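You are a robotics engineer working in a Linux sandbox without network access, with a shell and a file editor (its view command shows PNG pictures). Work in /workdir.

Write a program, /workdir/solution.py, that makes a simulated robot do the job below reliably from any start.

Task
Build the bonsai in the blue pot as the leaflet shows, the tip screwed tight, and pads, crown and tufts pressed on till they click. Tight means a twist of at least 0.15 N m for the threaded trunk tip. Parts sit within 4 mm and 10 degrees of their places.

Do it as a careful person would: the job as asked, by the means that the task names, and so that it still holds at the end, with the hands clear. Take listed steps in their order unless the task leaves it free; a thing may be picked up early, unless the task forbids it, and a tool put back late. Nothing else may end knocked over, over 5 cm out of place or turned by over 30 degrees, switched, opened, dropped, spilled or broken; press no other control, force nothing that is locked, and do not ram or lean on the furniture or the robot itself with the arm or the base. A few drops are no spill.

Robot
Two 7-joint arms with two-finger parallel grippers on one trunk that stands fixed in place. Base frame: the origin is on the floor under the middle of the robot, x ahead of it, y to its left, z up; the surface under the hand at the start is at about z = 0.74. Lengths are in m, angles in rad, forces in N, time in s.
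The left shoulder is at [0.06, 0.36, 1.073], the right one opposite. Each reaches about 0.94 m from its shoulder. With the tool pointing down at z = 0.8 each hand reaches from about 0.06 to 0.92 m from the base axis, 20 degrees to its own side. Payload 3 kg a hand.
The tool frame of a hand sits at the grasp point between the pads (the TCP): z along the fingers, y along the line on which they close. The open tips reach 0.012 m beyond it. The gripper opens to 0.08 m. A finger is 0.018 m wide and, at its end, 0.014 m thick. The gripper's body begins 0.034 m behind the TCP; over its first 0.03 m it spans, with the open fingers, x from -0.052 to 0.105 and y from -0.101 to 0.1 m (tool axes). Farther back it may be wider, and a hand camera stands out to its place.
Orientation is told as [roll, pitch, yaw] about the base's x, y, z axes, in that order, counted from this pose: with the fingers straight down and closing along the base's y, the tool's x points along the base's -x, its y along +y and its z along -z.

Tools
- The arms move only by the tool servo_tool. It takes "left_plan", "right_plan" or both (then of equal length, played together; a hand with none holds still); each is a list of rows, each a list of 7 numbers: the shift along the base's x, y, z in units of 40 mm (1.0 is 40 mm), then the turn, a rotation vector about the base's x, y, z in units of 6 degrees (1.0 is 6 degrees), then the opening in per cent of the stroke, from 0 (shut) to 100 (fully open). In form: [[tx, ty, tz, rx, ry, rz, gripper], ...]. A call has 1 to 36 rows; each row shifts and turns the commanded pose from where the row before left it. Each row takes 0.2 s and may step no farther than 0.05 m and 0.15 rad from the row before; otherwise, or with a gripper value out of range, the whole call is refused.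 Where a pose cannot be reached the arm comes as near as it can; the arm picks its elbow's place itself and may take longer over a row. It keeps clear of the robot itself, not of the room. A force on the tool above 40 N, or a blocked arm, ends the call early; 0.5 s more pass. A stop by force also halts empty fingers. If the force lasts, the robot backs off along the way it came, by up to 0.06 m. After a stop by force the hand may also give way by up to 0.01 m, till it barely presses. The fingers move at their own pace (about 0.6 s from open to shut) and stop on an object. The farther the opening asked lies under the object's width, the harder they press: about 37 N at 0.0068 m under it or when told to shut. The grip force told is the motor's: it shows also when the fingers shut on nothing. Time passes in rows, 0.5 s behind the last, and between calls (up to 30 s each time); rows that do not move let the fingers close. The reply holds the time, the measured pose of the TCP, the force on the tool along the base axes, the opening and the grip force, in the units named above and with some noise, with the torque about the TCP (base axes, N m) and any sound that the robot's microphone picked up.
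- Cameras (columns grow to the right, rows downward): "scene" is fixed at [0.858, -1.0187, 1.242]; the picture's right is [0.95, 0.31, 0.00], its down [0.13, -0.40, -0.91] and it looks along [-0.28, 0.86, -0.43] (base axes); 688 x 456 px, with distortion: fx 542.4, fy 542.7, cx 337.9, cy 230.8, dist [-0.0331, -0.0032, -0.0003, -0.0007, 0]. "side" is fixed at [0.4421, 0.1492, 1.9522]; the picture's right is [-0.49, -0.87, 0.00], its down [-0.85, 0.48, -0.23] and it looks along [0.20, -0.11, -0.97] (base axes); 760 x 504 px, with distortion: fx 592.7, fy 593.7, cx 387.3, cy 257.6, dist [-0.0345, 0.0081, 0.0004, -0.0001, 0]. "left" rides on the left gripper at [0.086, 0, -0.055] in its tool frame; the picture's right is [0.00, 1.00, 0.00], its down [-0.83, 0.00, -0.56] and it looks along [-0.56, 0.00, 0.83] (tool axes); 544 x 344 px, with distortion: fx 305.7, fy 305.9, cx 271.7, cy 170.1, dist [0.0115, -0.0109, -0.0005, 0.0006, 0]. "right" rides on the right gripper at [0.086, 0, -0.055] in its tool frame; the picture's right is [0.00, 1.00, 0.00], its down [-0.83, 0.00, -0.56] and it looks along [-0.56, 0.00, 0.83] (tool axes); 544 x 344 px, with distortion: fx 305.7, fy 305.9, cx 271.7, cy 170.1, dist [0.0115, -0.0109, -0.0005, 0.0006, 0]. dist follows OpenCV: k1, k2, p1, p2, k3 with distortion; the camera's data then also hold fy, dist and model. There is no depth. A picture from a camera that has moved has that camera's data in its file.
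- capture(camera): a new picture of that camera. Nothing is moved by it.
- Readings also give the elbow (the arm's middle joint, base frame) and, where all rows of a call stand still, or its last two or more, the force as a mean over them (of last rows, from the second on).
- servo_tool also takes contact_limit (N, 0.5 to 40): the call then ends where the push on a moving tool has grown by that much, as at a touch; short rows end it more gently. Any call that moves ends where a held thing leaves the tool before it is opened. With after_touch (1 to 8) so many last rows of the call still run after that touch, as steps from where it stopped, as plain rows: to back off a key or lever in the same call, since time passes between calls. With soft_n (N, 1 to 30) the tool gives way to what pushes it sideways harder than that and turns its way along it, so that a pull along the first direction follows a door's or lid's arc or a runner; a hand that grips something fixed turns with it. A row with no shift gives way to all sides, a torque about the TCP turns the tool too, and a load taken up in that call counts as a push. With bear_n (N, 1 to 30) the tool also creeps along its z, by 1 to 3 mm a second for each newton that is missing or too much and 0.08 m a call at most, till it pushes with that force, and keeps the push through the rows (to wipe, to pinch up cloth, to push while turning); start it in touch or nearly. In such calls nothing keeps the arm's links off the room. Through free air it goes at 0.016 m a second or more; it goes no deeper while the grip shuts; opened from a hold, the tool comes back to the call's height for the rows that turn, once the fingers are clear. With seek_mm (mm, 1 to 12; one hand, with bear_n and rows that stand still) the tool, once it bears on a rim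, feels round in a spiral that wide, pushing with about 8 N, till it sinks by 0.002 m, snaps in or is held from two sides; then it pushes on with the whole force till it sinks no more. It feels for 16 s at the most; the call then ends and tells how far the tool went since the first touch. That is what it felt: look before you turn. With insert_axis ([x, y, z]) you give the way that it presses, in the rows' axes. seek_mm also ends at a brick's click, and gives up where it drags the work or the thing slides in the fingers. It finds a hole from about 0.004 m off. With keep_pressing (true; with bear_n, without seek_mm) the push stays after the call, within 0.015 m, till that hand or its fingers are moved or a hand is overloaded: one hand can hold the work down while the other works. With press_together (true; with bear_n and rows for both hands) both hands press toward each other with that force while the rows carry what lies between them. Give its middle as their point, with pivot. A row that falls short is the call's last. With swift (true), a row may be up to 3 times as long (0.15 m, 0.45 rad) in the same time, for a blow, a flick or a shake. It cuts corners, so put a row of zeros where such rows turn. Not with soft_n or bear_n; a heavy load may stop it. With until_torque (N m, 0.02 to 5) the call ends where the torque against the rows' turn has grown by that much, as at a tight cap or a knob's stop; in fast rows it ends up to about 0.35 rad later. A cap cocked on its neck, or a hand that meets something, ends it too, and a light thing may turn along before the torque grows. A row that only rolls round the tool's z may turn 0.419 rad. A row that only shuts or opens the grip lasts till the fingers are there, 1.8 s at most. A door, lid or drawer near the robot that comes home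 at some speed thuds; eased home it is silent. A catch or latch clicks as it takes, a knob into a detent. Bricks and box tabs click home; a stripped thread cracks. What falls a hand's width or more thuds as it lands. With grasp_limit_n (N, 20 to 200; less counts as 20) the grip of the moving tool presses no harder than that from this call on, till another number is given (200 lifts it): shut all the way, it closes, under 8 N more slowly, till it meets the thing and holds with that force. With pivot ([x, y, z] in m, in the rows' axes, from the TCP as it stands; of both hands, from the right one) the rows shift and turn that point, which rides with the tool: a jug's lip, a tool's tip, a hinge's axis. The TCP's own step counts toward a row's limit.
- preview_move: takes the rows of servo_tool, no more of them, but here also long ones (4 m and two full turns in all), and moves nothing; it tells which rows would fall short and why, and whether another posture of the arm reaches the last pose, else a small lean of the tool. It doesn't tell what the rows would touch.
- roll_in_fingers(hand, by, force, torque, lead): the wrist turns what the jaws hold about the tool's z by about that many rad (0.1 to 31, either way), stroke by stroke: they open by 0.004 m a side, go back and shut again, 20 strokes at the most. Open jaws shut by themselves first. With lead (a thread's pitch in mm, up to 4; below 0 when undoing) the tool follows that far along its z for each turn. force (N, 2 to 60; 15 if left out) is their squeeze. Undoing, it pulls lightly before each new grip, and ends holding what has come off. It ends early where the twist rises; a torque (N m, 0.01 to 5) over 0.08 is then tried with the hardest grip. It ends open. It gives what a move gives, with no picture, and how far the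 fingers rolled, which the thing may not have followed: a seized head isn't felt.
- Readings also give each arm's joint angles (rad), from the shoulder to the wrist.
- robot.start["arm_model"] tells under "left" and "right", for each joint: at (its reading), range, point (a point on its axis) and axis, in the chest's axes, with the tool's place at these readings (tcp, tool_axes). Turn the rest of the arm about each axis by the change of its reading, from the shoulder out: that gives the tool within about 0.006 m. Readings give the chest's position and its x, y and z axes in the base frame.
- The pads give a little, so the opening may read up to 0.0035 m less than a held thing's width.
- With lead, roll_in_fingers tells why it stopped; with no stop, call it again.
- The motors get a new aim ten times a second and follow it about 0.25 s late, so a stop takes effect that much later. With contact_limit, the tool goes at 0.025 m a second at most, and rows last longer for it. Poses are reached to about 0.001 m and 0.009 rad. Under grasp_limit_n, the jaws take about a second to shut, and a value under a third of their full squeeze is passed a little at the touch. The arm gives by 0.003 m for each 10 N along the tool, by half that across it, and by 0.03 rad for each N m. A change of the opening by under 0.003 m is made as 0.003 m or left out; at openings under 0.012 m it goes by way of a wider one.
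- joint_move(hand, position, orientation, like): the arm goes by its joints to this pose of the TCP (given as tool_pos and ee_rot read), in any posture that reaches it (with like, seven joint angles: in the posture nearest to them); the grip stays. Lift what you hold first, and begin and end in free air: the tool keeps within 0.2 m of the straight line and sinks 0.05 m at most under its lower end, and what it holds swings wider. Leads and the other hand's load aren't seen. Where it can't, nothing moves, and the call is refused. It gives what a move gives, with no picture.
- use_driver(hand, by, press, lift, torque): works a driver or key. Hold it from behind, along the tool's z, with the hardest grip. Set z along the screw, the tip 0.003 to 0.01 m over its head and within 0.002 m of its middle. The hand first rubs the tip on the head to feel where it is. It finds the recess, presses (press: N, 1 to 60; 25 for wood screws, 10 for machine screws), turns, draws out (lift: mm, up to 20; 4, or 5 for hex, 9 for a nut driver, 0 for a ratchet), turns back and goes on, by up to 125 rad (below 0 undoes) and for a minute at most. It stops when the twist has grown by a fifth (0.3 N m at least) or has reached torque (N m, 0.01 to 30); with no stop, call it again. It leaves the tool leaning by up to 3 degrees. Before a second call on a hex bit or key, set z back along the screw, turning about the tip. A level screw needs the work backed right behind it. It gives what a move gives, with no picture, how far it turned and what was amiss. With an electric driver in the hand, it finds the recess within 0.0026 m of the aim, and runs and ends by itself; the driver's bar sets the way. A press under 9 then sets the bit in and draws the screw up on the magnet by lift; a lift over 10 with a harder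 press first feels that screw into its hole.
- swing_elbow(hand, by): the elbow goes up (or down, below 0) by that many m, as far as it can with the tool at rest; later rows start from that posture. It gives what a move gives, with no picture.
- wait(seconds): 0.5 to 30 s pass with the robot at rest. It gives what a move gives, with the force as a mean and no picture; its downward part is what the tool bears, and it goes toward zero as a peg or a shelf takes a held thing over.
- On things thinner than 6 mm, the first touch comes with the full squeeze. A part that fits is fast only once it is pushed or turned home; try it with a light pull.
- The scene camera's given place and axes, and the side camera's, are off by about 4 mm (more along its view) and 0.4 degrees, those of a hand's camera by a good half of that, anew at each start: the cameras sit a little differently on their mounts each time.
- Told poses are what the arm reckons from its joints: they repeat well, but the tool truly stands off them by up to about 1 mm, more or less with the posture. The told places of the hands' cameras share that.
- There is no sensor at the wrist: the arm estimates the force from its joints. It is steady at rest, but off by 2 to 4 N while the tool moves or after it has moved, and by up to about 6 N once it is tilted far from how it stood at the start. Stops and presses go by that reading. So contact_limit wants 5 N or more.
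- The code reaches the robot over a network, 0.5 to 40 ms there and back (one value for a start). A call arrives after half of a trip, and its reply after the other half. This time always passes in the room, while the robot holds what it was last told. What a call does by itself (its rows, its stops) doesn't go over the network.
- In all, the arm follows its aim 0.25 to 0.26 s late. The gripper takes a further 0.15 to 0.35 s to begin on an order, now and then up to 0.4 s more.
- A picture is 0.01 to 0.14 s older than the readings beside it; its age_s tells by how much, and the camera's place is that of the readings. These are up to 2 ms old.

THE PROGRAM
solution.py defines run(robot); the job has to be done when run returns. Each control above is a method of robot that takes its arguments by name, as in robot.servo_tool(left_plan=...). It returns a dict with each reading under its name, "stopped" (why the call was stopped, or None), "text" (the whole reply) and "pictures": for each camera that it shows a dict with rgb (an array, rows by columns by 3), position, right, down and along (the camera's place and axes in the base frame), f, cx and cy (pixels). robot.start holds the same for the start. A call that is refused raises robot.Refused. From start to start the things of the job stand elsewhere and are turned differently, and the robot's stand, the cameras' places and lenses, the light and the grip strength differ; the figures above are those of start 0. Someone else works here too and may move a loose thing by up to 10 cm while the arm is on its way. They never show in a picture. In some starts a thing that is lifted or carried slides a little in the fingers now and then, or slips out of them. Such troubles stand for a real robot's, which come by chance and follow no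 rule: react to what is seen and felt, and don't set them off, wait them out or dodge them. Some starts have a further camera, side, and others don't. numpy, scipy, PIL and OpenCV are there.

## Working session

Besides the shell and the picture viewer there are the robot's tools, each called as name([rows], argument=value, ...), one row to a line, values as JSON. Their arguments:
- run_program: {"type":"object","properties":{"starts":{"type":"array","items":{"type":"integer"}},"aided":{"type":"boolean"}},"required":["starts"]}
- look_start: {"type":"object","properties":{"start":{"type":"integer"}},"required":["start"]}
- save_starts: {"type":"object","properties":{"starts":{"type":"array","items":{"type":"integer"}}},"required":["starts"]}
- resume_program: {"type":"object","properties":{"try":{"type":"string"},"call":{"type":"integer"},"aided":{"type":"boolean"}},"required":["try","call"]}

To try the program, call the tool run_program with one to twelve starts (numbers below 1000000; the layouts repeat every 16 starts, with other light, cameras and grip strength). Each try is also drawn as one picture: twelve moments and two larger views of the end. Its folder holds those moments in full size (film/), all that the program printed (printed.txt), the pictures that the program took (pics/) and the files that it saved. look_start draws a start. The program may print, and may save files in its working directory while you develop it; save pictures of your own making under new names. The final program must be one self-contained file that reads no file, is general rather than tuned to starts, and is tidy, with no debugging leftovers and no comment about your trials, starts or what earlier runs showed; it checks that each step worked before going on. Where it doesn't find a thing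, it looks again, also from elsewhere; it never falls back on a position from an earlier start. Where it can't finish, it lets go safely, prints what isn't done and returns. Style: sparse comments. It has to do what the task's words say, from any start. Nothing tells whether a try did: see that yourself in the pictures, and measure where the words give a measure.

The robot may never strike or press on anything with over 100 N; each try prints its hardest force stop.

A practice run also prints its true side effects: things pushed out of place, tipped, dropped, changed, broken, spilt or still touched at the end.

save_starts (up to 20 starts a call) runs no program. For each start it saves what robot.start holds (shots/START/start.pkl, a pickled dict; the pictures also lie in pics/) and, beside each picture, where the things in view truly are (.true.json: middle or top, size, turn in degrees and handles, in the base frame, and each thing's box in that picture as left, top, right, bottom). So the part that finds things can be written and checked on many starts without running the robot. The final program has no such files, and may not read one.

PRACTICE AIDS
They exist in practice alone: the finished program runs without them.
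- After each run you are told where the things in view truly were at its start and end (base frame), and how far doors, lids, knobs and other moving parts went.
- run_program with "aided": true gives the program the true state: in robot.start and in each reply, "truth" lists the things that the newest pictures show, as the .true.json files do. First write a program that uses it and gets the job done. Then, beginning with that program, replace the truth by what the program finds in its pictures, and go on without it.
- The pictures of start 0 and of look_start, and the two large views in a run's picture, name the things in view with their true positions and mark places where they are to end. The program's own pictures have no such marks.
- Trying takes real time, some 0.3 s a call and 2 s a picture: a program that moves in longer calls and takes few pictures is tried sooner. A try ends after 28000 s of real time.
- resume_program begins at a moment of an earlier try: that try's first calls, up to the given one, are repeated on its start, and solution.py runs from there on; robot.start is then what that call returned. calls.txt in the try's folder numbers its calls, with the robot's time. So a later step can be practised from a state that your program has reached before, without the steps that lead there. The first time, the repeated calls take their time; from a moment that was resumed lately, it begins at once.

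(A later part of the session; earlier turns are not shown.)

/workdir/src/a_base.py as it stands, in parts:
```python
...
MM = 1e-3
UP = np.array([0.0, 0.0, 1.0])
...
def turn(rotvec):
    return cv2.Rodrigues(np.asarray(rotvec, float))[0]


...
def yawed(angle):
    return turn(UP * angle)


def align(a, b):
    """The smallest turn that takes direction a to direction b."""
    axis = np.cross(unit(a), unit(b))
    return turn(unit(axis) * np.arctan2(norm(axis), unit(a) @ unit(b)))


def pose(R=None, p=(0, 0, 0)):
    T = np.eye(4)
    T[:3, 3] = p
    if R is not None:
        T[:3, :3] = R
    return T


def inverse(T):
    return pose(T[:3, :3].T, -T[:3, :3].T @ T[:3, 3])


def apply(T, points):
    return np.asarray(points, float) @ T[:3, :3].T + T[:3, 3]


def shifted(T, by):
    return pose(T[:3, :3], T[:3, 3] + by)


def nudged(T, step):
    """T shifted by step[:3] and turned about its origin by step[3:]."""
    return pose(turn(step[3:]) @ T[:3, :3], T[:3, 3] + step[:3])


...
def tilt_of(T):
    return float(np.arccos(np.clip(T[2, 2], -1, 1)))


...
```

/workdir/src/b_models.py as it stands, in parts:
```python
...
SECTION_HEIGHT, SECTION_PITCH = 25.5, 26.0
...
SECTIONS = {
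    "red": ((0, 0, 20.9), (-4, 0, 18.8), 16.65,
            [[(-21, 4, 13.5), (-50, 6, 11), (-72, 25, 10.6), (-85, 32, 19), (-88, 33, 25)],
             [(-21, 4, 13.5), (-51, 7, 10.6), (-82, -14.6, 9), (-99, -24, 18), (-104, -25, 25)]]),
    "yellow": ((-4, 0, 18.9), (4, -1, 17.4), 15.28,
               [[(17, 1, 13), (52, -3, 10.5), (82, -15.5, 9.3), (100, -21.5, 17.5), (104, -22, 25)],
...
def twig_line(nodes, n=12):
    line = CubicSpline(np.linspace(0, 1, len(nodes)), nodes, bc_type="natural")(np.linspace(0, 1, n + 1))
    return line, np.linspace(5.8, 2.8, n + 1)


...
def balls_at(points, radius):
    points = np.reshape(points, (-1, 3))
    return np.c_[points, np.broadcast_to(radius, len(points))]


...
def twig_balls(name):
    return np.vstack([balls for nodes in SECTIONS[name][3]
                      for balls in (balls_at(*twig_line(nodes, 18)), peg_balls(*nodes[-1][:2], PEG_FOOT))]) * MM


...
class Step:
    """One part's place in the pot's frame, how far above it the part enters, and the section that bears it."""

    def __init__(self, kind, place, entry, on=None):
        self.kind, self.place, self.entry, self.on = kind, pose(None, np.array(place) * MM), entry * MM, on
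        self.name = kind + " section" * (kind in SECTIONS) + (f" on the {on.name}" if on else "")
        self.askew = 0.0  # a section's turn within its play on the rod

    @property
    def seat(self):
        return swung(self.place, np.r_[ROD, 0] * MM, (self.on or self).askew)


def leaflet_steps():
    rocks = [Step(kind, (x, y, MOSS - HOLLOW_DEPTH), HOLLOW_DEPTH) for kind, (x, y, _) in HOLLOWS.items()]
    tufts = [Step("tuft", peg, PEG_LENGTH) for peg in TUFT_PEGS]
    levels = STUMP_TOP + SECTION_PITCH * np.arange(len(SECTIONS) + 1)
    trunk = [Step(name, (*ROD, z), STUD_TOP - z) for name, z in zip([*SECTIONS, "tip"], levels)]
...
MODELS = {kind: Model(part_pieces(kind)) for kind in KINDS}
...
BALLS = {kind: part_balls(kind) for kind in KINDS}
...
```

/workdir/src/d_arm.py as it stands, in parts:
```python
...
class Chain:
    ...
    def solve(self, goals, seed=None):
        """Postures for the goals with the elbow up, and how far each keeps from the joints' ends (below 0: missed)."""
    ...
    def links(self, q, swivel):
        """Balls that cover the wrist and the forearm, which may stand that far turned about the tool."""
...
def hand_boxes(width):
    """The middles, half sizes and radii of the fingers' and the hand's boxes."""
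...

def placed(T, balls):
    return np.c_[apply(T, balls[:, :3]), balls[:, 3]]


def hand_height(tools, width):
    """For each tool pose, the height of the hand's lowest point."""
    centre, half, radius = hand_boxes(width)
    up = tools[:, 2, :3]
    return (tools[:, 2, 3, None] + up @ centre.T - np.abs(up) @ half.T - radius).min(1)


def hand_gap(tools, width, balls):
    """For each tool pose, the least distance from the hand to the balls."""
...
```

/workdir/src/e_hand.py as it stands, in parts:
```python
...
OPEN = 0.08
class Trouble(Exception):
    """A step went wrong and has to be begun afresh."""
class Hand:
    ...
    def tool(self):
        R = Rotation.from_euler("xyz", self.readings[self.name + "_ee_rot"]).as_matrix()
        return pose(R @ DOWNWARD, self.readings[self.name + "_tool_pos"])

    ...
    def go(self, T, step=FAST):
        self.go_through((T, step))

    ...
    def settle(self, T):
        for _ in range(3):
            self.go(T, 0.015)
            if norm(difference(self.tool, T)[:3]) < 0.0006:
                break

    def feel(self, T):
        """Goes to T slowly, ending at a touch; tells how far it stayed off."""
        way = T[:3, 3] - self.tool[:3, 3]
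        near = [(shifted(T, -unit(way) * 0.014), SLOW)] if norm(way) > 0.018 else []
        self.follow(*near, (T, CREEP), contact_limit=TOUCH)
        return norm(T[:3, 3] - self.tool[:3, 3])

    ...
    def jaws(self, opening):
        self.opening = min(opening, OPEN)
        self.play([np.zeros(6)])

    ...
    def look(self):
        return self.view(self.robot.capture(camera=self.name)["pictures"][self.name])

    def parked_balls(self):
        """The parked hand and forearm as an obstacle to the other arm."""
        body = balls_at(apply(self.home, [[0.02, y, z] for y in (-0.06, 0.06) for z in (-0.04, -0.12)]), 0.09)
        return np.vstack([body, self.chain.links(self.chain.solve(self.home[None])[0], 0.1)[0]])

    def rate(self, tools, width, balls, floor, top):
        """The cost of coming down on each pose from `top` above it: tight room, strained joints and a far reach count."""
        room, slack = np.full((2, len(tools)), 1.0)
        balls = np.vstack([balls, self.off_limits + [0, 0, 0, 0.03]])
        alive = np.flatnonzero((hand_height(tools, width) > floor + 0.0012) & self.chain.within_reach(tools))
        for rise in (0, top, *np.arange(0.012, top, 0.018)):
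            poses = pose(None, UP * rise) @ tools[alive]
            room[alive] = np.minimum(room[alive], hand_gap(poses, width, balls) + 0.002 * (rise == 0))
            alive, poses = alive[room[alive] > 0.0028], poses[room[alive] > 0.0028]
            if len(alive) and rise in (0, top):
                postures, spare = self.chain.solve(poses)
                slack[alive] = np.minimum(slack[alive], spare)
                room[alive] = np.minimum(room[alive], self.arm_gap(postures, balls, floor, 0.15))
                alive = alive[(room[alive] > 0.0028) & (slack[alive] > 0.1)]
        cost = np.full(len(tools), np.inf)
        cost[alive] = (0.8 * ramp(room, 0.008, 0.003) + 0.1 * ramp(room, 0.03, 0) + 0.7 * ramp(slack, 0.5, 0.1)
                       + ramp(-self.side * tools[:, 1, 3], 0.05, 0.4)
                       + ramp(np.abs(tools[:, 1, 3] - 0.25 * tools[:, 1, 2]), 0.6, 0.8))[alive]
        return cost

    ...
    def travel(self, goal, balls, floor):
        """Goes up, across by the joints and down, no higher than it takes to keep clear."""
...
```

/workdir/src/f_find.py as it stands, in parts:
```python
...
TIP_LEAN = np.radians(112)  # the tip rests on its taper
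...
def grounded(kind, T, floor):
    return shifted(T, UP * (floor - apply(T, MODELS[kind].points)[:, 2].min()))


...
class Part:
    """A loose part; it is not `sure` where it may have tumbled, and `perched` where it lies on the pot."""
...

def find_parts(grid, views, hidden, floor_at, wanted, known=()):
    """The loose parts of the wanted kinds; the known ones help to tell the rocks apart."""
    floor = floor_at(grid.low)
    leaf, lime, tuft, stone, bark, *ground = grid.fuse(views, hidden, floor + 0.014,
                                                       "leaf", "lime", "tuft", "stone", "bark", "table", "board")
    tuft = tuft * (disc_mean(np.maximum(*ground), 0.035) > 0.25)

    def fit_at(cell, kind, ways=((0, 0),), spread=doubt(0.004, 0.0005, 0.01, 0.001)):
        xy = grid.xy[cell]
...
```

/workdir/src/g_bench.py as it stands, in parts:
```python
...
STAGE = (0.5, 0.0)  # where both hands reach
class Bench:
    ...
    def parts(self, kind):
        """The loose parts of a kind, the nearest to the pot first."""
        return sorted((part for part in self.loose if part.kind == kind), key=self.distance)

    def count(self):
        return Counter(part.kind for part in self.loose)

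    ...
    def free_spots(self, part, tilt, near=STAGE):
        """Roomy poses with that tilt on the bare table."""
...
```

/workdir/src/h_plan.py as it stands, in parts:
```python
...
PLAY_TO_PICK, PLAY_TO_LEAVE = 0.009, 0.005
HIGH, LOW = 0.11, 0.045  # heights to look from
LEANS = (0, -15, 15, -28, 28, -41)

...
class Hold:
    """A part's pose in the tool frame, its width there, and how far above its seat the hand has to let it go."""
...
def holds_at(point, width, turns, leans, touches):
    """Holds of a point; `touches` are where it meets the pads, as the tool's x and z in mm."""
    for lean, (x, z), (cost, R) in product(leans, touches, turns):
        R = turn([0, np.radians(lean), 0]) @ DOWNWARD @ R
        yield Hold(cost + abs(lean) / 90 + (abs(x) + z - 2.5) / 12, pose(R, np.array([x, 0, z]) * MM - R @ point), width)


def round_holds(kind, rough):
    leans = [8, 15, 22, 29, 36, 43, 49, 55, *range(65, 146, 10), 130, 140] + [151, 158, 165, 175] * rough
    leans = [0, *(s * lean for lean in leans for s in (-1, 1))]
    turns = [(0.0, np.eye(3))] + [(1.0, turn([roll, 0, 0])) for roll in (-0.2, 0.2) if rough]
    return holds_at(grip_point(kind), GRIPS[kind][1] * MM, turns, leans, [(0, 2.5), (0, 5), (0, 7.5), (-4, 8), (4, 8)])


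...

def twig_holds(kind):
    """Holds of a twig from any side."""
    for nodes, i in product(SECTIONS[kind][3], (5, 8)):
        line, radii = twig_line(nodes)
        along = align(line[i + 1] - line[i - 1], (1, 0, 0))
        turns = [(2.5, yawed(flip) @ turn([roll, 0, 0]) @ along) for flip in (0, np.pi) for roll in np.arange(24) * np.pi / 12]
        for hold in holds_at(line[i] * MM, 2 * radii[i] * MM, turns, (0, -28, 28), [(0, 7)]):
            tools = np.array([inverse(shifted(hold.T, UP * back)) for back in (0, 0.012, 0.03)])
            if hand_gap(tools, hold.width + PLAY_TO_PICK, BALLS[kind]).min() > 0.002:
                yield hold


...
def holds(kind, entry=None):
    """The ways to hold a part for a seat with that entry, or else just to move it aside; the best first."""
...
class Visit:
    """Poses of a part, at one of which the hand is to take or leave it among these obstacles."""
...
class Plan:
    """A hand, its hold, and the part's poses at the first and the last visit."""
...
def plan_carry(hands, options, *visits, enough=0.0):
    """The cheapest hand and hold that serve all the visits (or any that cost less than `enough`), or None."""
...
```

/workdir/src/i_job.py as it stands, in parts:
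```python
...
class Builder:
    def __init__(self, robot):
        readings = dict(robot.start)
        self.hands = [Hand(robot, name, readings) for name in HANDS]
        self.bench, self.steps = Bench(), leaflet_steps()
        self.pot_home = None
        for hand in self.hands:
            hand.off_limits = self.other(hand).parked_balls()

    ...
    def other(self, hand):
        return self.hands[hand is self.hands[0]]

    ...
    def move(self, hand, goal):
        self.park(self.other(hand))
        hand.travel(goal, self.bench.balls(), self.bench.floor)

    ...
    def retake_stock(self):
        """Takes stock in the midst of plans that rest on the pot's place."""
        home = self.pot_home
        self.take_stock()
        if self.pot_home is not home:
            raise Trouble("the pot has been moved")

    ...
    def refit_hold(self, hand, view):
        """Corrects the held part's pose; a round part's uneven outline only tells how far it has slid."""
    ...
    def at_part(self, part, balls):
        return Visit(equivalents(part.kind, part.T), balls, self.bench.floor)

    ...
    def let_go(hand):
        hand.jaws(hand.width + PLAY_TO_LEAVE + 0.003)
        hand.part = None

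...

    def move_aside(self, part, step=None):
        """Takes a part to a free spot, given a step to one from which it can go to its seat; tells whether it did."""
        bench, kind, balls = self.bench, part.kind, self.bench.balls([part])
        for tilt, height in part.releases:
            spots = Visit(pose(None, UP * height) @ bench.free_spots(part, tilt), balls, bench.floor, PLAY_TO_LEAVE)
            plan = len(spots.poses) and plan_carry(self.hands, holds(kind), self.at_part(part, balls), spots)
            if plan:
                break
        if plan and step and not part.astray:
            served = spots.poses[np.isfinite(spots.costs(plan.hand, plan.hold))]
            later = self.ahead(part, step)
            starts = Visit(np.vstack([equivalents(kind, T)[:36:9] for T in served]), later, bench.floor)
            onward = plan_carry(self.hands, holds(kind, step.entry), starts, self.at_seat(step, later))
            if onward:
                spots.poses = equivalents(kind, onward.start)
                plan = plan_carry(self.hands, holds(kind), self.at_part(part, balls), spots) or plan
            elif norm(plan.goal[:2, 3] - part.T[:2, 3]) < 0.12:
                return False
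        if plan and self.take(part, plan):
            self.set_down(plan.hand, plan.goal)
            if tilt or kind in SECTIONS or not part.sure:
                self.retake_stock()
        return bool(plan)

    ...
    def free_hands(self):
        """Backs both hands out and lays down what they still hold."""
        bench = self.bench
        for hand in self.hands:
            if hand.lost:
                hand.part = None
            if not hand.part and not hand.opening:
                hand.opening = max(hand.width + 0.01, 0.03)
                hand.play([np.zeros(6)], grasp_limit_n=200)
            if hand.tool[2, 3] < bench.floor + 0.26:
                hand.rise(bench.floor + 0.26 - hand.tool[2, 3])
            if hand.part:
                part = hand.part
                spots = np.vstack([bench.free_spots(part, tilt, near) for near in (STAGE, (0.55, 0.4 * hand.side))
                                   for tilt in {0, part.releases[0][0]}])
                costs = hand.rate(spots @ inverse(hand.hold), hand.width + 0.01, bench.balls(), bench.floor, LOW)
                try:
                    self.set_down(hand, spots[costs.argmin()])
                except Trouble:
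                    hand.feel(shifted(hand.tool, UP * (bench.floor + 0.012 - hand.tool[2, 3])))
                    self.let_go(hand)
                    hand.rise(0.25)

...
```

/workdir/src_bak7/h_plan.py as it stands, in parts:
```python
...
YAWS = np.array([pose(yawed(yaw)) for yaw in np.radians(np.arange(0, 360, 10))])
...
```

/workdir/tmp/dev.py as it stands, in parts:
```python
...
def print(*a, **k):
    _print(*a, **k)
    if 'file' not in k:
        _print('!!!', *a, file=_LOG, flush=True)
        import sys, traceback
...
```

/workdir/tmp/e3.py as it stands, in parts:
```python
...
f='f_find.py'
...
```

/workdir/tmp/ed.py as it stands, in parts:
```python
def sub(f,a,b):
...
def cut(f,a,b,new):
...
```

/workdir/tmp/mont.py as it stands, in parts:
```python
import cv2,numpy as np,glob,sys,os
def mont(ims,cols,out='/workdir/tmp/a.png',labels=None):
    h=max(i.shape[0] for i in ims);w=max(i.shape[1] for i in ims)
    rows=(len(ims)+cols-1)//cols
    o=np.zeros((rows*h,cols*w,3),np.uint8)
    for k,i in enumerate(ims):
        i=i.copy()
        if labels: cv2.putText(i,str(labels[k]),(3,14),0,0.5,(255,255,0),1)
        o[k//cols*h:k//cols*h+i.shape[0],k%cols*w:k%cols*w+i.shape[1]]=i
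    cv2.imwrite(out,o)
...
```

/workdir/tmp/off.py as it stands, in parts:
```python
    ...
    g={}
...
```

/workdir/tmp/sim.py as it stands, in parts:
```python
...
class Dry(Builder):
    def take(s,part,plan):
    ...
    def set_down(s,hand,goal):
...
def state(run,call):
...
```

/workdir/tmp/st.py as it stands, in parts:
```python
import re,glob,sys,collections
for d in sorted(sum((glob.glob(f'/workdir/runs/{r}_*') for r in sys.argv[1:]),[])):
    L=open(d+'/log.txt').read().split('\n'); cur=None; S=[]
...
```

```bash
cd /workdir; cat > tmp/ends.py <<'E'
# ends.py run: crop of each try's last film moment
import sys,glob,cv2,numpy as np
ims=[]
for d in sorted(sum((glob.glob(f'/workdir/runs/{r}_*') for r in sys.argv[1:]),[])):
    im=cv2.imread(sorted(glob.glob(d+'/film/*.png'))[-1]); h,w=im.shape[:2]
    im=cv2.resize(im[int(h*.08):int(h*.68),int(w*.33):int(w*.73)],(330,330),interpolation=cv2.INTER_CUBIC)
    cv2.putText(im,d.split('_')[-1],(4,16),0,.55,(0,255,255),2); ims.append(im)
while len(ims)%4: ims.append(ims[0]*0)
cv2.imwrite('/workdir/tmp/a.png',np.vstack([np.hstack(ims[i:i+4]) for i in range(0,len(ims),4)]))
E
python3 tmp/ends.py 047; for s in 116 122 125; do echo == $s; grep -E ">> (shift_pot|move_aside|make_room)|!!!" runs/047_start$s/log.txt | cut -c1-150; done
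```

```text
== 116
[87|38|c54] >> shift_pot [-34.6  20.    0. ]mm [  0.   0. -20.]deg
[87|38|c54] >> move_aside ('tuft', array([597.5,  30. ]))
[142|39|c68] >> move_aside ('blue', array([647. , 267.5]))
[250|52|c134] >> move_aside ('tip', array([861.4,   1.5]))
[327|67|c182] >> shift_pot [0. 0. 0.]mm [0. 0. 0.]deg
[327|67|c182] >> make_room 
[327|73|c182] >> move_aside ('white', array([851.9, 428.5]))
[1270|180|c640] >> move_aside ('pad', array([ 665. , -337.5]))
!!! The bonsai is built.
== 122
[89|15|c55] >> shift_pot [-20.  -34.6   0. ]mm [0. 0. 0.]deg
[136|17|c75] >> move_aside ('pad', array([760.,  50.]))
[170|27|c90] >> shift_pot [0. 0. 0.]mm [0. 0. 0.]deg
[170|27|c90] >> make_room 
!!! large rock: the large rock has turned in the fingers
[288|65|c154] >> shift_pot [0. 0. 0.]mm [0. 0. 0.]deg
[288|65|c154] >> make_room 
!!! small rock: the small rock is not where it was
[494|124|c252] >> shift_pot [0. 0. 0.]mm [0. 0. 0.]deg
[494|124|c252] >> make_room 
!!! tip: the tip is not where it was
[846|167|c466] >> shift_pot [0. 0. 0.]mm [0. 0. 0.]deg
[846|167|c466] >> make_room 
!!! The bonsai is built.
== 125
[83|48|c48] >> shift_pot [-80.   0.   0.]mm [ 0.  0. 20.]deg
[83|48|c48] >> move_aside ('pad', array([545. ,  37.5]))
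[179|50|c87] >> make_room 
!!! pad on the orange section: the pad slipped out
[1135|138|c596] >> shift_pot [0. 0. 0.]mm [0. 0. 0.]deg
[1135|138|c596] >> make_room 
!!! The bonsai is built.
```

View /workdir/tmp/a.png

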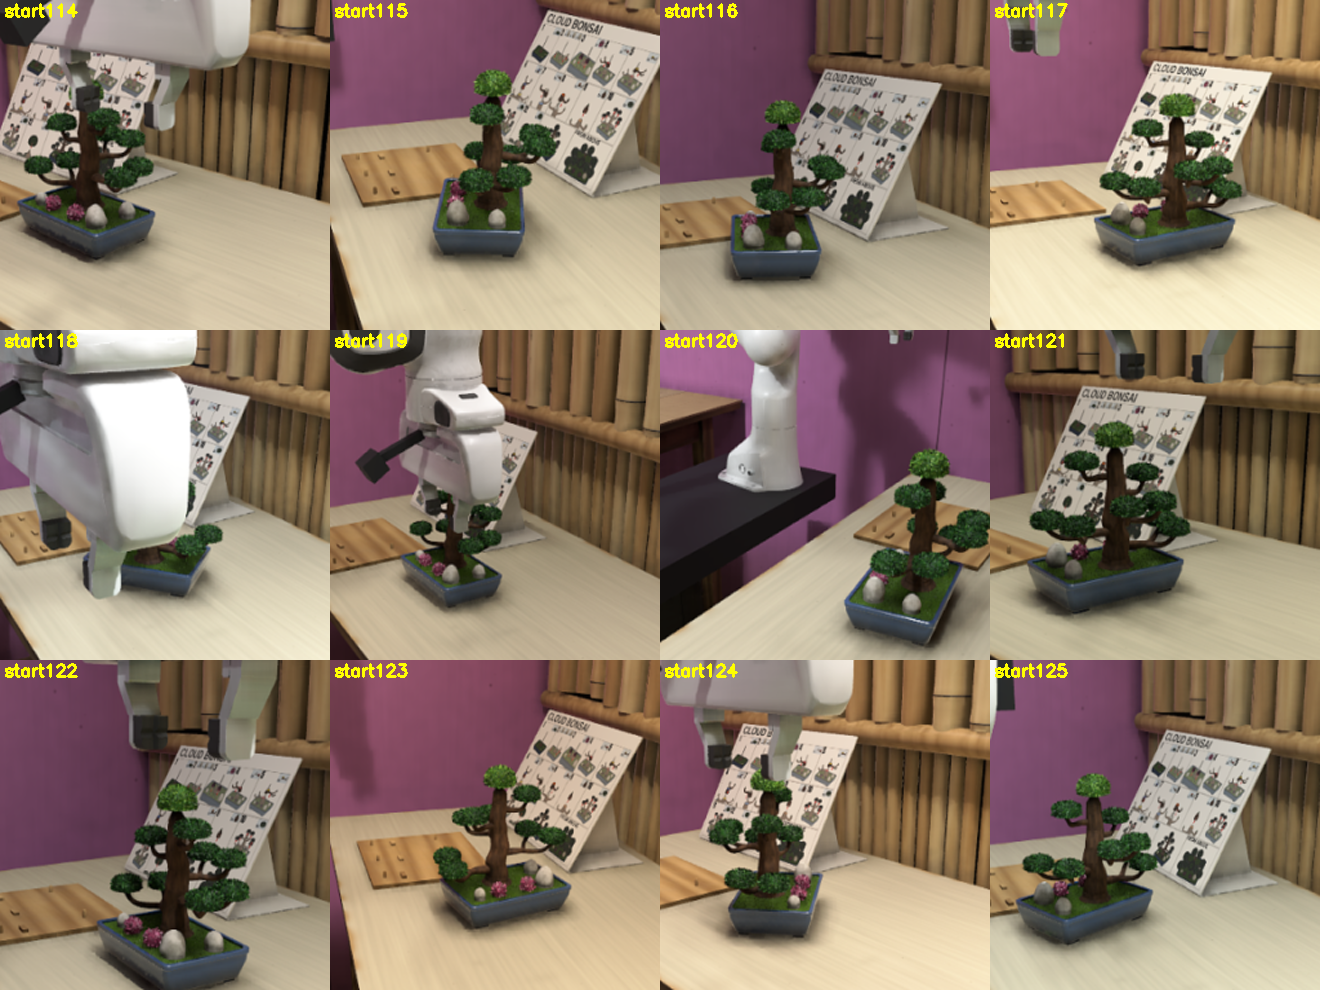

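```bash
cd /workdir; for d in $(grep -l "slipped out" runs/0[34]*/log.txt); do echo "== $d"; grep -E "plan |took|slipped|left the tool|heard \[|heard [a-z]|inspect|perched" $d | grep -B3 -A2 "slipped out" | grep -v snap | cut -c1-230; done 2>&1 | head -90
```

```text
== runs/039_start101/log.txt
[135|36|c63]   took large rock w 0.0338 grip 43.8
[171|51|c93] plan medium rock right cost 0.87 lean -0 w 28 at [0.  0.  7.5] drop 0 from [551.1  74.4 763.3] z[0.0, 0.0, -1.0] h-48.1 to [ 594.9 -118.7  800.9] z[0.0, 0.0, -1.0] h-170.0
[198|51|c104]     right stopped: stopped in row 4 (right hand): the held thing left the tool; the commanded pose is now the measured one | heard None F [1.4, 0.5, -1.3] w 0.0 z 0.7939 []
!!! medium rock: the medium rock slipped out
[268|60|c144] inspect medium rock [551.8  75.5 740.9] z[0.0, 0.0, 1.0] h0.0 True True 44
[268|82|c144] plan medium rock right cost 0.87 lean -0 w 28 at [0.  0.  7.5] drop 0 from [551.8  75.5 763.4] z[0.0, 0.0, -1.0] h-50.0 to [ 594.9 -119.   800.9] z[0.0, 0.0, -1.0] h171.9
== runs/039_start102/log.txt
[88|39|c53] plan large rock left cost 0.58 lean -8 w 36 at [0.  0.  7.5] drop 0 from [579.1 181.2 766.1] z[0.13, 0.05, -0.99] h19.6 to [743.9 181.9 803.7] z[0.07, 0.12, -0.99] h60.0
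[139|39|c67]   took large rock w 0.0342 grip 24.5
!!! large rock: the large rock slipped out
[438|71|c345] plan medium rock left cost 0.78 lean -0 w 28 at [0.  0.  7.5] drop 0 from [494.9  23.4 762.1] z[0.0, -0.0, -1.0] h-30.8 to [684.  169.2 799.8] z[0.0, 0.0, -1.0] h110.0
[484|72|c360]   took medium rock w 0.027 grip 25.2
== runs/039_start97/log.txt
[529|124|c284] plan blue right cost 1.04 lean -0 w 35 at [0.  0.  2.5] drop 47 from [324.   42.9 755.9] z[-0.04, 0.02, -1.0] h19.6 to [ 625.8 -199.8  866.3] z[0.0, 0.0, -1.0] h8.2
[552|124|c298]   took blue w 0.0324 grip 35.0
[552|125|c299]     right stopped: stopped in row 6 (right hand): the held thing left the tool; the commanded pose is now the measured one | heard None F [0.1, 0.0, 0.6] w 0.0 z 0.865 []
!!! blue section: the blue slipped out
[596|137|c333] plan blue right cost 1.13 lean -0 w 35 at [0.  0.  2.5] drop 47 from [356.   29.5 756. ] z[0.07, -0.0, -1.0] h22.5 to [ 626.1 -200.   866.7] z[0.0, 0.0, -1.0] h-1.8
[626|137|c346]   took blue w 0.0326 grip 34.7
--
[1037|176|c526] plan pad right cost 1.12 lean 22 w 52 at [0.  0.  7.5] drop 0 from [ 367.8 -405.   756.2] z[-0.37, 0.0, -0.93] h-0.0 to [ 628.9 -291.4  867.7] z[-0.29, 0.24, -0.93] h-40.0
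[1055|177|c535]   took pad w 0.0486 grip 35.1
[1055|177|c536]     right stopped: stopped in row 8 (right hand): the held thing left the tool; the commanded pose is now the measured one | heard None F [-0.1, -2.1, 0.9] w 0.0385 z 0.8957 []
!!! pad on the yellow section: the pad slipped out
[1124|185|c576] inspect pad [ 422.5 -387.7  740.3] z[0.0, 0.0, 1.0] h0.0 True True 140
[1124|188|c576] plan pad right cost 0.78 lean 22 w 52 at [0.  0.  7.5] drop 0 from [ 425.3 -388.1  756.2] z[-0.37, 0.07, -0.93] h-10.0 to [ 628.6 -290.9  868.4] z[-0.28, 0.25, -0.93] h-41.3
== runs/047_start114/log.txt
[1083|115|c591] plan crown right cost 0.01 lean -0 w 58 at [0.  0.  2.5] drop 0 from [ 512.5 -507.5  754.3] z[0.0, 0.0, -1.0] h180.0 to [714.2 -23.9 971.8] z[0.0, 0.0, -1.0] h-90.0
[1098|115|c602]   took crown w 0.0548 grip 29.6
[1098|115|c603]     right stopped: stopped in row 15 (right hand): the held thing left the tool; the commanded pose is now the measured one | heard thud F [0.2, -0.1, -2.0] w 0.037 z 0.9402 []
!!! crown on the tip: the crown slipped out
[1164|122|c647] inspect crown [ 711.1 -315.3  740.8] z[0.0, 0.0, 1.0] h0.0 True True 139
[1164|122|c647] plan crown right cost 0.01 lean -0 w 58 at [0.  0.  2.5] drop 0 from [ 711.1 -315.3  754.3] z[0.0, 0.0, -1.0] h180.0 to [714.5 -25.2 972.4] z[-0.0, 0.0, -1.0] h-94.3
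== runs/047_start119/log.txt
[455|104|c248]   took yellow w 0.0338 grip 28.9
[477|109|c259] plan blue right cost 1.58 lean -0 w 35 at [0.  0.  2.5] drop 47 from [384.8 207.1 768.1] z[-0.05, 0.02, -1.0] h26.6 to [606.7  20.8 867.6] z[0.0, 0.0, -1.0] h31.3
[508|109|c277]     right stopped: stopped in row 6 (right hand): the held thing left the tool; the commanded pose is now the measured one | heard None F [-0.9, 1.1, -1.8] w 0.0 z 0.8075 []
!!! blue section: the blue slipped out
[552|125|c307] plan blue right cost 1.67 lean -0 w 35 at [0.  0.  2.5] drop 47 from [382.5 210.3 767.8] z[-0.05, 0.02, -1.0] h12.3 to [607.2  20.5 867.8] z[0.0, 0.0, -1.0] h21.4
[585|125|c318]   took blue w 0.0324 grip 28.9
--
[955|142|c479] plan pad right cost 0.59 lean -0 w 52 at [0. 0. 5.] drop 0 from [ 410.  -137.5  755.6] z[0.0, 0.0, -1.0] h-90.0 to [587.8 -80.  867.1] z[0.0, 0.0, -1.0] h-70.0
[968|143|c489]     right stopped: stopped in row 6 (right hand): the held thing left the tool; the commanded pose is now the measured one | heard None F [-0.9, 0.3, -2.7] w 0.0392 z 0.7953 []
!!! pad on the yellow section: the pad slipped out
[1027|149|c525] inspect pad [ 408.9 -133.9  741.6] z[0.0, 0.0, 1.0] h0.0 True True 129
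[1027|153|c525] plan pad left cost 0.60 lean -0 w 52 at [0. 0. 5.] drop 0 from [ 408.9 -133.9  755.6] z[0.0, 0.0, -1.0] h-150.0 to [586.2 -80.7 867.5] z[0.0, 0.0, -1.0] h104.4
== runs/047_start125/log.txt
[1048|131|c542] plan pad right cost 0.23 lean -0 w 52 at [0. 0. 5.] drop 0 from [ 807.5 -440.   755.2] z[0.0, 0.0, -1.0] h180.0 to [610.4  52.4 944.7] z[-0.0, 0.0, -1.0] h-0.0
[1067|131|c554]   took pad w 0.0486 grip 35.0
[1067|132|c555]     right stopped: stopped in row 7 (right hand): the held thing left the tool; the commanded pose is now the measured one | heard None F [0.5, -0.2, 0.4] w 0.0 z 0.8425 []
!!! pad on the orange section: the pad slipped out
[1135|138|c596] inspect pad [ 811.2 -393.9  741.2] z[0.0, 0.0, 1.0] h0.0 True True 126
[1135|139|c596] plan pad right cost 0.23 lean -0 w 52 at [0. 0. 5.] drop 0 from [ 811.2 -393.9  755.2] z[0.0, 0.0, -1.0] h180.0 to [610.8  51.4 944.7] z[0.0, -0.0, -1.0] h18.5
```

```bash
cd /workdir/tmp; cat ed.py; cat > e53.py <<'E'
from ed import *
sub('d_arm','''def placed(T, balls):''','''def hand_balls(width):
    """Points all over the hand, in the tool frame."""
    lattice = np.mgrid[-1:1:3j, -1:1:9j, -1:1:3j].reshape(3, -1).T
    return np.vstack([balls_at(centre + lattice * half, radius) for centre, half, radius in zip(*hand_boxes(width))])


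def placed(T, balls):''')
sub('a_base','''def nudged(T, step):''','''def backed(tool, by):
    return tool @ pose(None, -UP * by)


def nudged(T, step):''')
cut('e_hand','    def parked_balls(self):','    def rate(','''    def bulk(self, tool):
        """The hand and forearm at that pose as an obstacle to the other arm."""
        body = balls_at(apply(tool, [[0.02, y, z] for y in (-0.06, 0.06) for z in (-0.04, -0.12)]), 0.09)
        return np.vstack([body, self.chain.links(self.chain.solve(tool[None])[0], 0.1)[0]])

''')
sub('i_job','self.other(hand).parked_balls()','self.other(hand).bulk(self.other(hand).home)')
cut('f_find','''    @property
    def releases(self):''','def find_parts(','''    @property
    def rests(self):
        """The tilts to put it down at, the best first; from a small one it rocks onto its foot."""
        if self.kind == "tip":
            return [TIP_LEAN * (tilt_of(self.T) > 1.2)]
        return [0, 0.25, 0.5] if self.tumbled and tilt_of(self.T) < 2.3 else [0]


''')
sub('h_plan','''    leans = [8, 15, 22, 29, 36, 43, 49, 55, *range(65, 146, 10), 130, 140] + [151, 158, 165, 175] * rough
    leans = [0, *(s * lean for lean in leans for s in (-1, 1))]
''','''    leans = [8, 15, 22, 29, 36, 43, 49, 55, *range(65, 146, 10), 130, 140] + [155, 168] * rough
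    leans = [0, *(s * lean for lean in leans for s in (-1, 1))] + [180] * rough
''')
sub('h_plan','''            tools = np.array([inverse(shifted(hold.T, UP * back)) for back in (0, 0.012, 0.03)])
            if hand_gap(tools, hold.width + PLAY_TO_PICK, BALLS[kind]).min() > 0.002:
                yield hold
''','''            if backs_out(hold, BALLS[kind]):
                yield hold
''')
sub('h_plan','''def twig_holds(kind):''','''def backs_out(hold, balls):
    """Whether the opened hand can leave a hold backward, past these balls in the part's frame."""
    tools = np.array([backed(inverse(hold.T), by) for by in (0, 0.012, 0.025, 0.045)])
    return all(hand_gap(tool[None], hold.width + PLAY_TO_PICK, balls)[0] > 0.002 for tool in tools)


def twig_holds(kind):''')
open('../src/h_plan.py','a').write('''

def plan_meeting(giver, first, taker, second, balls, floor):
    """The part's pose in mid-air at which both hands can hold it, facing each other, or None."""
    between = align(first.T[2, :3] - second.T[2, :3], (0, -giver.side, 0))
    poses = np.array([pose(turn([0, roll, 0]) @ between, (x, 0, floor + z))
                      for roll in np.radians(np.arange(0, 360, 15)) for x in (0.45, 0.55) for z in (0.2, 0.3, 0.4)])
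    costs = 3 * (poses[:, 2, 3] - floor)
    for (hand, hold), by in product(((giver, first), (taker, second)), (0, APART)):
        costs += hand.rate(backed(poses @ inverse(hold.T), by), OPEN, balls + [0, 0, 0, 0.03], floor + 0.03, 0)
    return poses[costs.argmin()] if np.isfinite(costs.min()) else None


def plan_handover(hands, kind, pickup):
    """Plans for one hand to pick a part up as it lies and for the other to take it from its top, or None."""
    twigs = twig_balls(kind) if kind in SECTIONS else np.array([[0, 0, -1, 0]])
    standing = [hold for hold in holds(kind) if hold.cost < 0.7 and hold.T[2, 2] < -0.85 and backs_out(hold, twigs)
                and hand_height(inverse(hold.T)[None], hold.width + PLAY_TO_PICK)[0] > 0.0015]
    if kind not in SECTIONS:
        standing = [Hold(hold.cost, hold.T @ YAWS[9], hold.width) for hold in standing]
    for first, (giver, taker) in product(sorted(holds(kind), key=lambda hold: -hold.T[2, 2]), (hands, hands[::-1])):
        lift = plan_carry([giver], [first], pickup)
        if not lift or lift.cost > first.cost + 1 or not backs_out(first, twigs):
            continue
        body = placed(inverse(first.T), hand_balls(first.width + PLAY_TO_PICK))
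        for second in standing:
            if first.T[2, :3] @ second.T[2, :3] < 0 and backs_out(second, body) and backs_out(
                    first, placed(inverse(second.T), hand_balls(second.width + PLAY_TO_PICK))):
                meeting = plan_meeting(giver, first, taker, second, pickup.balls, pickup.floor)
                if meeting is not None:
                    return lift, Plan(0, taker, second, [meeting])
    return None
''')
sub('h_plan','HIGH, LOW = 0.11, 0.045  # heights to look from','HIGH, LOW = 0.11, 0.045  # heights to look from\nAPART = 0.12  # between the hands before and after a handover')
cut('i_job','    def move_aside(','        if plan and step and not part.astray','''    def lay_down(self, hand, tilts):
        """Sets the held part down wherever the hand can."""
        bench = self.bench
        spots = np.vstack([bench.free_spots(hand.part, tilt, near) for near in (STAGE, (0.55, 0.4 * hand.side)) for tilt in tilts])
        costs = hand.rate(spots @ inverse(hand.hold), hand.width + 0.01, bench.balls(), bench.floor, LOW)
        self.set_down(hand, spots[costs.argmin()])

    def hand_over(self, giver, plan):
        """Passes the held part to the other hand in mid-air."""
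        bench, part, taker, hold = self.bench, giver.part, plan.hand, plan.hold
        self.move(giver, plan.start @ inverse(giver.hold))
        self.refit_hold(giver, giver.look())
        tool, taker.opening = giver.tool @ giver.hold @ inverse(hold.T), hold.width + PLAY_TO_PICK + 0.003
        taker.travel(backed(tool, APART), np.vstack([bench.balls(), giver.bulk(giver.tool)]), bench.floor)
        try:
            taker.settle(backed(tool, 0.03))
            if taker.feel(tool) > 0.003:
                raise Trouble(f"the hands met beside the {part.kind}")
            taker.jaws(0)
            if not hold.width - 0.009 < taker.width < hold.width + 0.003:
                taker.jaws(hold.width + PLAY_TO_PICK)
                raise Trouble(f"the second hand missed the {part.kind}")
            taker.part, taker.hold, taker.seen, taker.gripped = part, hold.T, hold.T, taker.width
            self.let_go(giver)
        finally:
            empty = giver if taker.part else taker
            full = self.other(empty)
            empty.go(backed(empty.tool, APART), 0.01)
            empty.travel(empty.home, np.vstack([bench.balls(), full.bulk(full.tool)]), bench.floor)

    def turn_over(self, part):
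        """Stands a tumbled part up by passing it from hand to hand; tells whether there is a way to."""
        plans = plan_handover(self.hands, part.kind, self.at_part(part, self.bench.balls([part])))
        if plans and self.take(part, plans[0]):
            self.hand_over(plans[0].hand, plans[1])
            self.refit_hold(plans[1].hand, plans[1].hand.look())
            self.lay_down(plans[1].hand, [0])
            self.retake_stock()
        return bool(plans)

    def move_aside(self, part, step=None):
        """Takes a part to a free spot, given a step to one from which it can go to its seat; tells whether it did."""
        bench, kind, balls = self.bench, part.kind, self.bench.balls([part])
        if tilt_of(part.T) > 2.3 and part.tumbled:
            return self.turn_over(part)
        for tilt in part.rests:
            spots = Visit(bench.free_spots(part, tilt), balls, bench.floor, PLAY_TO_LEAVE)
            plan = len(spots.poses) and plan_carry(self.hands, holds(kind), self.at_part(part, balls), spots)
            if plan:
                break
        if not plan and part.tumbled:
            return self.turn_over(part)
''')
sub('f_find','if self.tumbled and tilt_of(self.T) < 2.3 else [0]','if self.tumbled else [0]')
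cut('i_job','''                part = hand.part
                spots = np.vstack([bench.free_spots(part, tilt, near)''','''                except Trouble:
                    hand.feel(''','''                try:
                    self.lay_down(hand, {0, hand.part.rests[0], tilt_of(hand.part.T) * hand.part.tumbled})
''')
E
python3 e53.py; cat > q46.py <<'E'
from sim import *
B=state('046_start103',427); b=B.bench
for p in b.loose:
    if p.tumbled:
        t=time.time(); r=plan_handover(B.hands,p.kind,B.at_part(p,b.balls([p])))
        print(p.kind,round(time.time()-t,1),end=' ')
        if not r: print(None); continue
        for q in r:
            T=q.start@inverse(q.hold.T); print(q.hand.name,round(q.cost,2),(T[:3,3]*1e3).round(),T[:3,2].round(2),T[:3,0].round(2),end=' | ')
        T=r[1].start@inverse(r[0].hold.T); print(T[:3,2].round(2),T[:3,0].round(2),r[0].hand.chain.solve(T[None])[0].round(2))
E
python3 q46.py
```

```text
def sub(f,a,b):
    s=open('/workdir/src/'+f).read(); assert s.count(a)==1,(f,a,s.count(a)); open('/workdir/src/'+f,'w').write(s.replace(a,b))
def cut(f,a,b,new):
    s=open('/workdir/src/'+f).read(); i=s.index(a); j=s.index(b,i) if b else len(s); open('/workdir/src/'+f,'w').write(s[:i]+new+s[j:])Traceback (most recent call last):
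  File "/workdir/tmp/e53.py", line 2, in <module>
    sub('d_arm','''def placed(T, balls):''','''def hand_balls(width):
    ~~~^^^^^^^^^^^^^^^^^^^^^^^^^^^^^^^^^^^^^^^^^^^^^^^^^^^^^^^^^^^^^^
        """Points all over the hand, in the tool frame."""
        ^^^^^^^^^^^^^^^^^^^^^^^^^^^^^^^^^^^^^^^^^^^^^^^^^^
    ...<3 lines>...
    
    
    def placed(T, balls):''')
    ^^^^^^^^^^^^^^^^^^^^^^^^^
  File "/workdir/tmp/ed.py", line 2, in sub
    s=open('/workdir/src/'+f).read(); assert s.count(a)==1,(f,a,s.count(a)); open('/workdir/src/'+f,'w').write(s.replace(a,b))
      ~~~~^^^^^^^^^^^^^^^^^^^
FileNotFoundError: [Errno 2] No such file or directory: '/workdir/src/d_arm'
Traceback (most recent call last):
  File "/workdir/tmp/q46.py", line 5, in <module>
    t=time.time(); r=plan_handover(B.hands,p.kind,B.at_part(p,b.balls([p])))
                     ^^^^^^^^^^^^^
NameError: name 'plan_handover' is not defined
```

```bash
cd /workdir/tmp; cat > ed.py <<'E'
def _f(f): return '/workdir/src/'+f+('' if f.endswith('.py') else '.py')
def sub(f,a,b):
    s=open(_f(f)).read(); assert s.count(a)==1,(f,a,s.count(a)); open(_f(f),'w').write(s.replace(a,b))
def cut(f,a,b,new):
    s=open(_f(f)).read(); i=s.index(a); j=s.index(b,i) if b else len(s); open(_f(f),'w').write(s[:i]+new+s[j:])
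E
python3 e53.py; timeout 500 python3 q46.py
```

```text
crown 0.9 left 2.43 [ 404. -201.  763.] [-0.03 -0.   -1.  ] [ 0.99  0.13 -0.03] | right 0 [450. -14. 940.] [-0.  1.  0.] [ 0.  0. -1.] | [-0. -1. -0.] [-1.  0. -0.] [[ 0.37  0.31  0.05  2.45  1.96  1.41 -1.22]]
pad 0.9 right 2.12 [ 498. -344.  758.] [-0. -0. -1.] [-0.08  1.   -0.  ] | left 0 [450.  14. 940.] [-0. -1. -0.] [-0.97  0.    0.26] | [ 0.  1. -0.] [-0.26 -0.   -0.97] [[ 0.39  0.31  0.03  2.45  1.96  1.41 -2.53]]
orange 0.8 None
```

```bash
cd /workdir/tmp; cat > q47.py <<'E'
from sim import *
B=state('046_start103',427); b=B.bench
def faces_of(name):
    middle = UP * SECTION_HEIGHT * MM / 2
    weight = 0.8 * middle + 0.2 * twig_balls(name)[:, :3].mean(0)
    faces = ConvexHull(MODELS[name].points).equations
    feet = weight - faces[:, :3] * (faces @ np.r_[weight, 1])[:, None]
    steady = (feet @ faces[:, :3].T + faces[:, 3]).max(1) < 1e-5
    return np.unique(faces[steady, :3].round(1), axis=0)
b.loose=[p for p in b.loose if p.kind not in SECTIONS]
def turn_over(s,part):
    r=plan_handover(s.hands,part.kind,s.at_part(part,s.bench.balls([part]))); s.out.append('H' if r else 'NONE'); return bool(r)
Dry.turn_over=turn_over
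for k in sys.argv[1:]:
    for down in faces_of(k):
        for yaw in (0,2.5):
            T=grounded(k,pose(yawed(yaw)@align(down+1e-3,-UP),[.6,-.3,0]),b.floor); p=Part(k,T)
            if not p.tumbled: continue
            keep=b.loose; b.loose=[p]; B.out=[]; t=time.time(); B.move_aside(p); b.loose=keep
            print(k,round(np.degrees(tilt_of(T))),B.out,round(np.degrees(tilt_of(p.T))),round(time.time()-t),flush=True)
E
(timeout 560 python3 q47.py orange blue > o1.txt 2>&1 &) ; timeout 560 python3 q47.py red white > o2.txt 2>&1; sleep 5; cat o1.txt o2.txt
```

```text
orange 101 ['[orange [ 600. -300.]->[ 700. -200.] 2.3]'] 0 1
orange 101 ['[orange [ 600. -300.]->[ 445. -245.] 2.2]'] 0 1
orange 169 ['H'] 169 1
orange 169 ['H'] 169 1
orange 143 ['H'] 143 1
orange 143 ['H'] 143 1
orange 96 ['NONE'] 96 3
orange 96 ['NONE'] 96 3
orange 46 ['[orange [ 600. -300.]->[ 700. -200.] 1.9]'] 0 1
orange 46 ['[orange [ 600. -300.]->[ 805. -125.] 1.3]'] 0 0
orange 90 ['NONE'] 90 3
orange 90 ['NONE'] 90 3
orange 46 ['[orange [ 600. -300.]->[ 730. -185.] 1.0]'] 0 0
orange 46 ['[orange [ 600. -300.]->[ 700. -200.] 1.0]'] 0 0
blue 90 ['[blue [ 600. -300.]->[ 760. -170.] 2.5]'] 0 2
blue 90 ['[blue [ 600. -300.]->[ 760. -170.] 2.2]'] 0 1
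blue 174 ['H'] 174 1
blue 174 ['H'] 174 1
blue 101 ['[blue [ 600. -300.]->[ 790. -215.] 2.0]'] 0 1
blue 101 ['[blue [ 600. -300.]->[ 790. -140.] 2.2]'] 0 1
blue 102 ['[blue [ 600. -300.]->[ 850. -110.] 2.0]'] 0 1
blue 102 ['[blue [ 600. -300.]->[ 790. -200.] 2.3]'] 0 1
blue 101 ['[blue [ 600. -300.]->[ 790. -140.] 3.2]'] 29 6
blue 101 ['[blue [ 600. -300.]->[ 745. -245.] 2.0]'] 0 1
red 96 ['[red [ 600. -300.]->[ 805. -230.] 2.0]'] 0 1
red 96 ['[red [ 600. -300.]->[ 805. -125.] 2.3]'] 0 1
red 174 ['H'] 174 1
red 174 ['H'] 174 1
red 96 ['[red [ 600. -300.]->[865. -95.] 2.2]'] 0 1
red 96 ['[red [ 600. -300.]->[ 805. -215.] 2.0]'] 0 1
red 101 ['[red [ 600. -300.]->[ 835. -185.] 2.6]'] 0 1
red 101 ['[red [ 600. -300.]->[ 820. -200.] 1.9]'] 0 1
red 101 ['[red [ 600. -300.]->[ 775. -155.] 3.2]'] 29 7
red 101 ['[red [ 600. -300.]->[865. -95.] 2.1]'] 0 1
white 96 ['NONE'] 96 3
white 96 ['NONE'] 96 3
white 135 ['NONE'] 135 0
white 135 ['NONE'] 135 0
white 84 ['NONE'] 84 3
white 84 ['NONE'] 84 3
white 169 ['H'] 169 0
white 169 ['H'] 169 0
white 108 ['H'] 108 4
white 108 ['[white [ 600. -300.]->[ 730. -185.] 2.9]'] 0 1
white 108 ['H'] 108 4
white 108 ['[white [ 600. -300.]->[820. -95.] 2.2]'] 0 1
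```

```bash
cd /workdir/tmp; python3 - <<'E'
from ed import *
sub('h_plan','turns, (0, -28, 28), [(0, 7)]):','turns, (0, -28, 28, -50), [(0, 7)]):')
sub('h_plan','hold.cost < 0.7 and hold.T[2, 2] < -0.85 and','hold.cost < 1 and hold.T[2, 2] < -0.7 and')
sub('h_plan','first.T[2, :3] @ second.T[2, :3] < 0 and','first.T[2, :3] @ second.T[2, :3] < 0.2 and')
sub('h_plan','product(SECTIONS[kind][3], (5, 8))','product(SECTIONS[kind][3], (4, 6, 8))')
E
(timeout 560 python3 q47.py orange > o1.txt 2>&1 &) ; timeout 560 python3 q47.py white > o2.txt 2>&1; sleep 5; cat o1.txt o2.txt
```

```text
orange 101 ['[orange [ 600. -300.]->[ 700. -200.] 2.3]'] 0 1
orange 101 ['[orange [ 600. -300.]->[ 445. -245.] 2.2]'] 0 1
orange 169 ['H'] 169 1
orange 169 ['H'] 169 1
orange 143 ['H'] 143 1
orange 143 ['H'] 143 1
orange 96 ['NONE'] 96 3
orange 96 ['NONE'] 96 3
orange 46 ['[orange [ 600. -300.]->[ 700. -200.] 1.9]'] 0 1
orange 46 ['[orange [ 600. -300.]->[ 805. -125.] 1.3]'] 0 0
orange 90 ['H'] 90 4
orange 90 ['H'] 90 4
orange 46 ['[orange [ 600. -300.]->[ 730. -185.] 1.0]'] 0 0
orange 46 ['[orange [ 600. -300.]->[ 700. -200.] 1.0]'] 0 0
white 96 ['NONE'] 96 4
white 96 ['NONE'] 96 3
white 135 ['H'] 135 1
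white 135 ['H'] 135 1
white 84 ['H'] 84 4
white 84 ['H'] 84 4
white 169 ['H'] 169 1
white 169 ['H'] 169 1
white 108 ['H'] 108 6
white 108 ['[white [ 600. -300.]->[ 730. -185.] 2.9]'] 0 1
white 108 ['H'] 108 7
white 108 ['[white [ 600. -300.]->[820. -95.] 2.2]'] 0 1
```

```bash
cd /workdir/tmp; cat > q48.py <<'E'
import sys; sys.argv=sys.argv[:1]
exec(open('q47.py').read())
B0=state('046_start103',427); o=B0.bench.parts('orange')[0]; print('real down',(-o.T[2,:3]).round(2), o.T[:3,3])
for k in ('orange','white'):
  for down in faces_of(k):
    T=grounded(k,pose(align(down+1e-3,-UP),[.6,-.3,0]),b.floor); p=Part(k,T)
    if abs(np.degrees(tilt_of(T))-96)>1: continue
    v=B.at_part(p,b.fixtures); ok=[h for h in holds(k) if np.isfinite(v.costs(B.hands[1],h).min())]
    print(k,down,len(ok))
    for h in ok[::max(1,len(ok)//8)]: U=inverse(h.T); print('  ',round(h.cost,2),round(h.width*1e3),(U[:3,3]*1e3).round(),U[:3,2].round(2),U[:3,1].round(2))
E
python3 q48.py
```

```text
real down [-0.02 -1.    0.05] [0.69 0.22 0.75]
orange [-0.  -1.   0.1] 0
white [-0.3  0.9  0.1] 0
```

```bash
cd /workdir/tmp; cat > q48.py <<'E'
import sys; sys.argv=sys.argv[:1]
exec(open('q47.py').read())
for k in ('orange','white'):
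  for down in faces_of(k):
    T=grounded(k,pose(align(down+1e-3,-UP),[.6,-.3,0]),b.floor); p=Part(k,T)
    if abs(np.degrees(tilt_of(T))-96)>1: continue
    line,radii=twig_line(SECTIONS[k][3][0]); print(k,(apply(T,line*MM)[:,2]-b.floor).round(4)*1e3)
    for i in range(3,9):
        along = align(line[i + 1] - line[i - 1], (1, 0, 0))
        turns = [(2.5, yawed(flip) @ turn([roll, 0, 0]) @ along) for flip in (0, np.pi) for roll in np.arange(48) * np.pi / 24]
        best=[]
        for hold in holds_at(line[i] * MM, 2 * radii[i] * MM, turns, (0, -28, 28,-50), [(0, 7),(0,9)]):
            hh=hand_height((T@inverse(hold.T))[None],hold.width+PLAY_TO_PICK)[0]-b.floor
            if hh>-.003: best.append((round(hh*1e3,1),round(hand_gap(inverse(hold.T)[None],hold.width+PLAY_TO_PICK,BALLS[k])[0]*1e3,1)))
        print(i,sorted(best,key=lambda x:-min(x))[:4])
E
python3 q48.py
```

```text
orange [14.4 11.2  8.6  6.9  6.5  7.1  7.8  8.2  8.3  8.1  7.6  6.9  6.2]
3 [(np.float64(1.8), np.float64(3.9)), (np.float64(1.8), np.float64(3.9)), (np.float64(-0.2), np.float64(3.9)), (np.float64(-0.2), np.float64(3.9))]
4 [(np.float64(2.7), np.float64(3.7)), (np.float64(2.7), np.float64(3.7)), (np.float64(1.0), np.float64(3.8)), (np.float64(1.0), np.float64(3.8))]
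5 [(np.float64(-0.7), np.float64(-0.9)), (np.float64(-0.7), np.float64(-0.9)), (np.float64(0.4), np.float64(-1.1)), (np.float64(0.4), np.float64(-1.1))]
6 [(np.float64(-0.5), np.float64(-0.6)), (np.float64(-2.1), np.float64(-2.6)), (np.float64(-2.8), np.float64(-2.4)), (np.float64(-2.8), np.float64(-2.4))]
7 [(np.float64(-1.6), np.float64(-1.8)), (np.float64(-1.6), np.float64(-1.8)), (np.float64(0.5), np.float64(-1.9)), (np.float64(0.5), np.float64(-1.9))]
8 [(np.float64(-0.0), np.float64(-0.9)), (np.float64(-0.0), np.float64(-0.9)), (np.float64(-1.0), np.float64(-1.8)), (np.float64(-1.0), np.float64(-1.8))]
white [14.9 11.7  9.1  7.5  7.2  7.7  8.3  8.2  7.7  7.1  6.6  6.4  6.2]
3 [(np.float64(2.1), np.float64(3.8)), (np.float64(2.1), np.float64(3.8)), (np.float64(0.6), np.float64(4.1)), (np.float64(0.6), np.float64(4.1))]
4 [(np.float64(2.4), np.float64(2.4)), (np.float64(2.4), np.float64(2.4)), (np.float64(2.3), np.float64(2.4)), (np.float64(2.3), np.float64(2.4))]
5 [(np.float64(3.0), np.float64(1.8)), (np.float64(3.0), np.float64(1.8)), (np.float64(1.0), np.float64(1.7)), (np.float64(1.0), np.float64(1.7))]
6 [(np.float64(1.9), np.float64(0.5)), (np.float64(0.5), np.float64(0.5)), (np.float64(1.9), np.float64(0.5)), (np.float64(0.5), np.float64(0.5))]
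7 [(np.float64(-0.5), np.float64(-0.7)), (np.float64(-0.5), np.float64(-0.7)), (np.float64(0.6), np.float64(-1.3)), (np.float64(0.6), np.float64(-1.3))]
8 [(np.float64(-0.5), np.float64(-2.1)), (np.float64(-0.5), np.float64(-2.1)), (np.float64(0.6), np.float64(-2.5)), (np.float64(0.6), np.float64(-2.5))]
```

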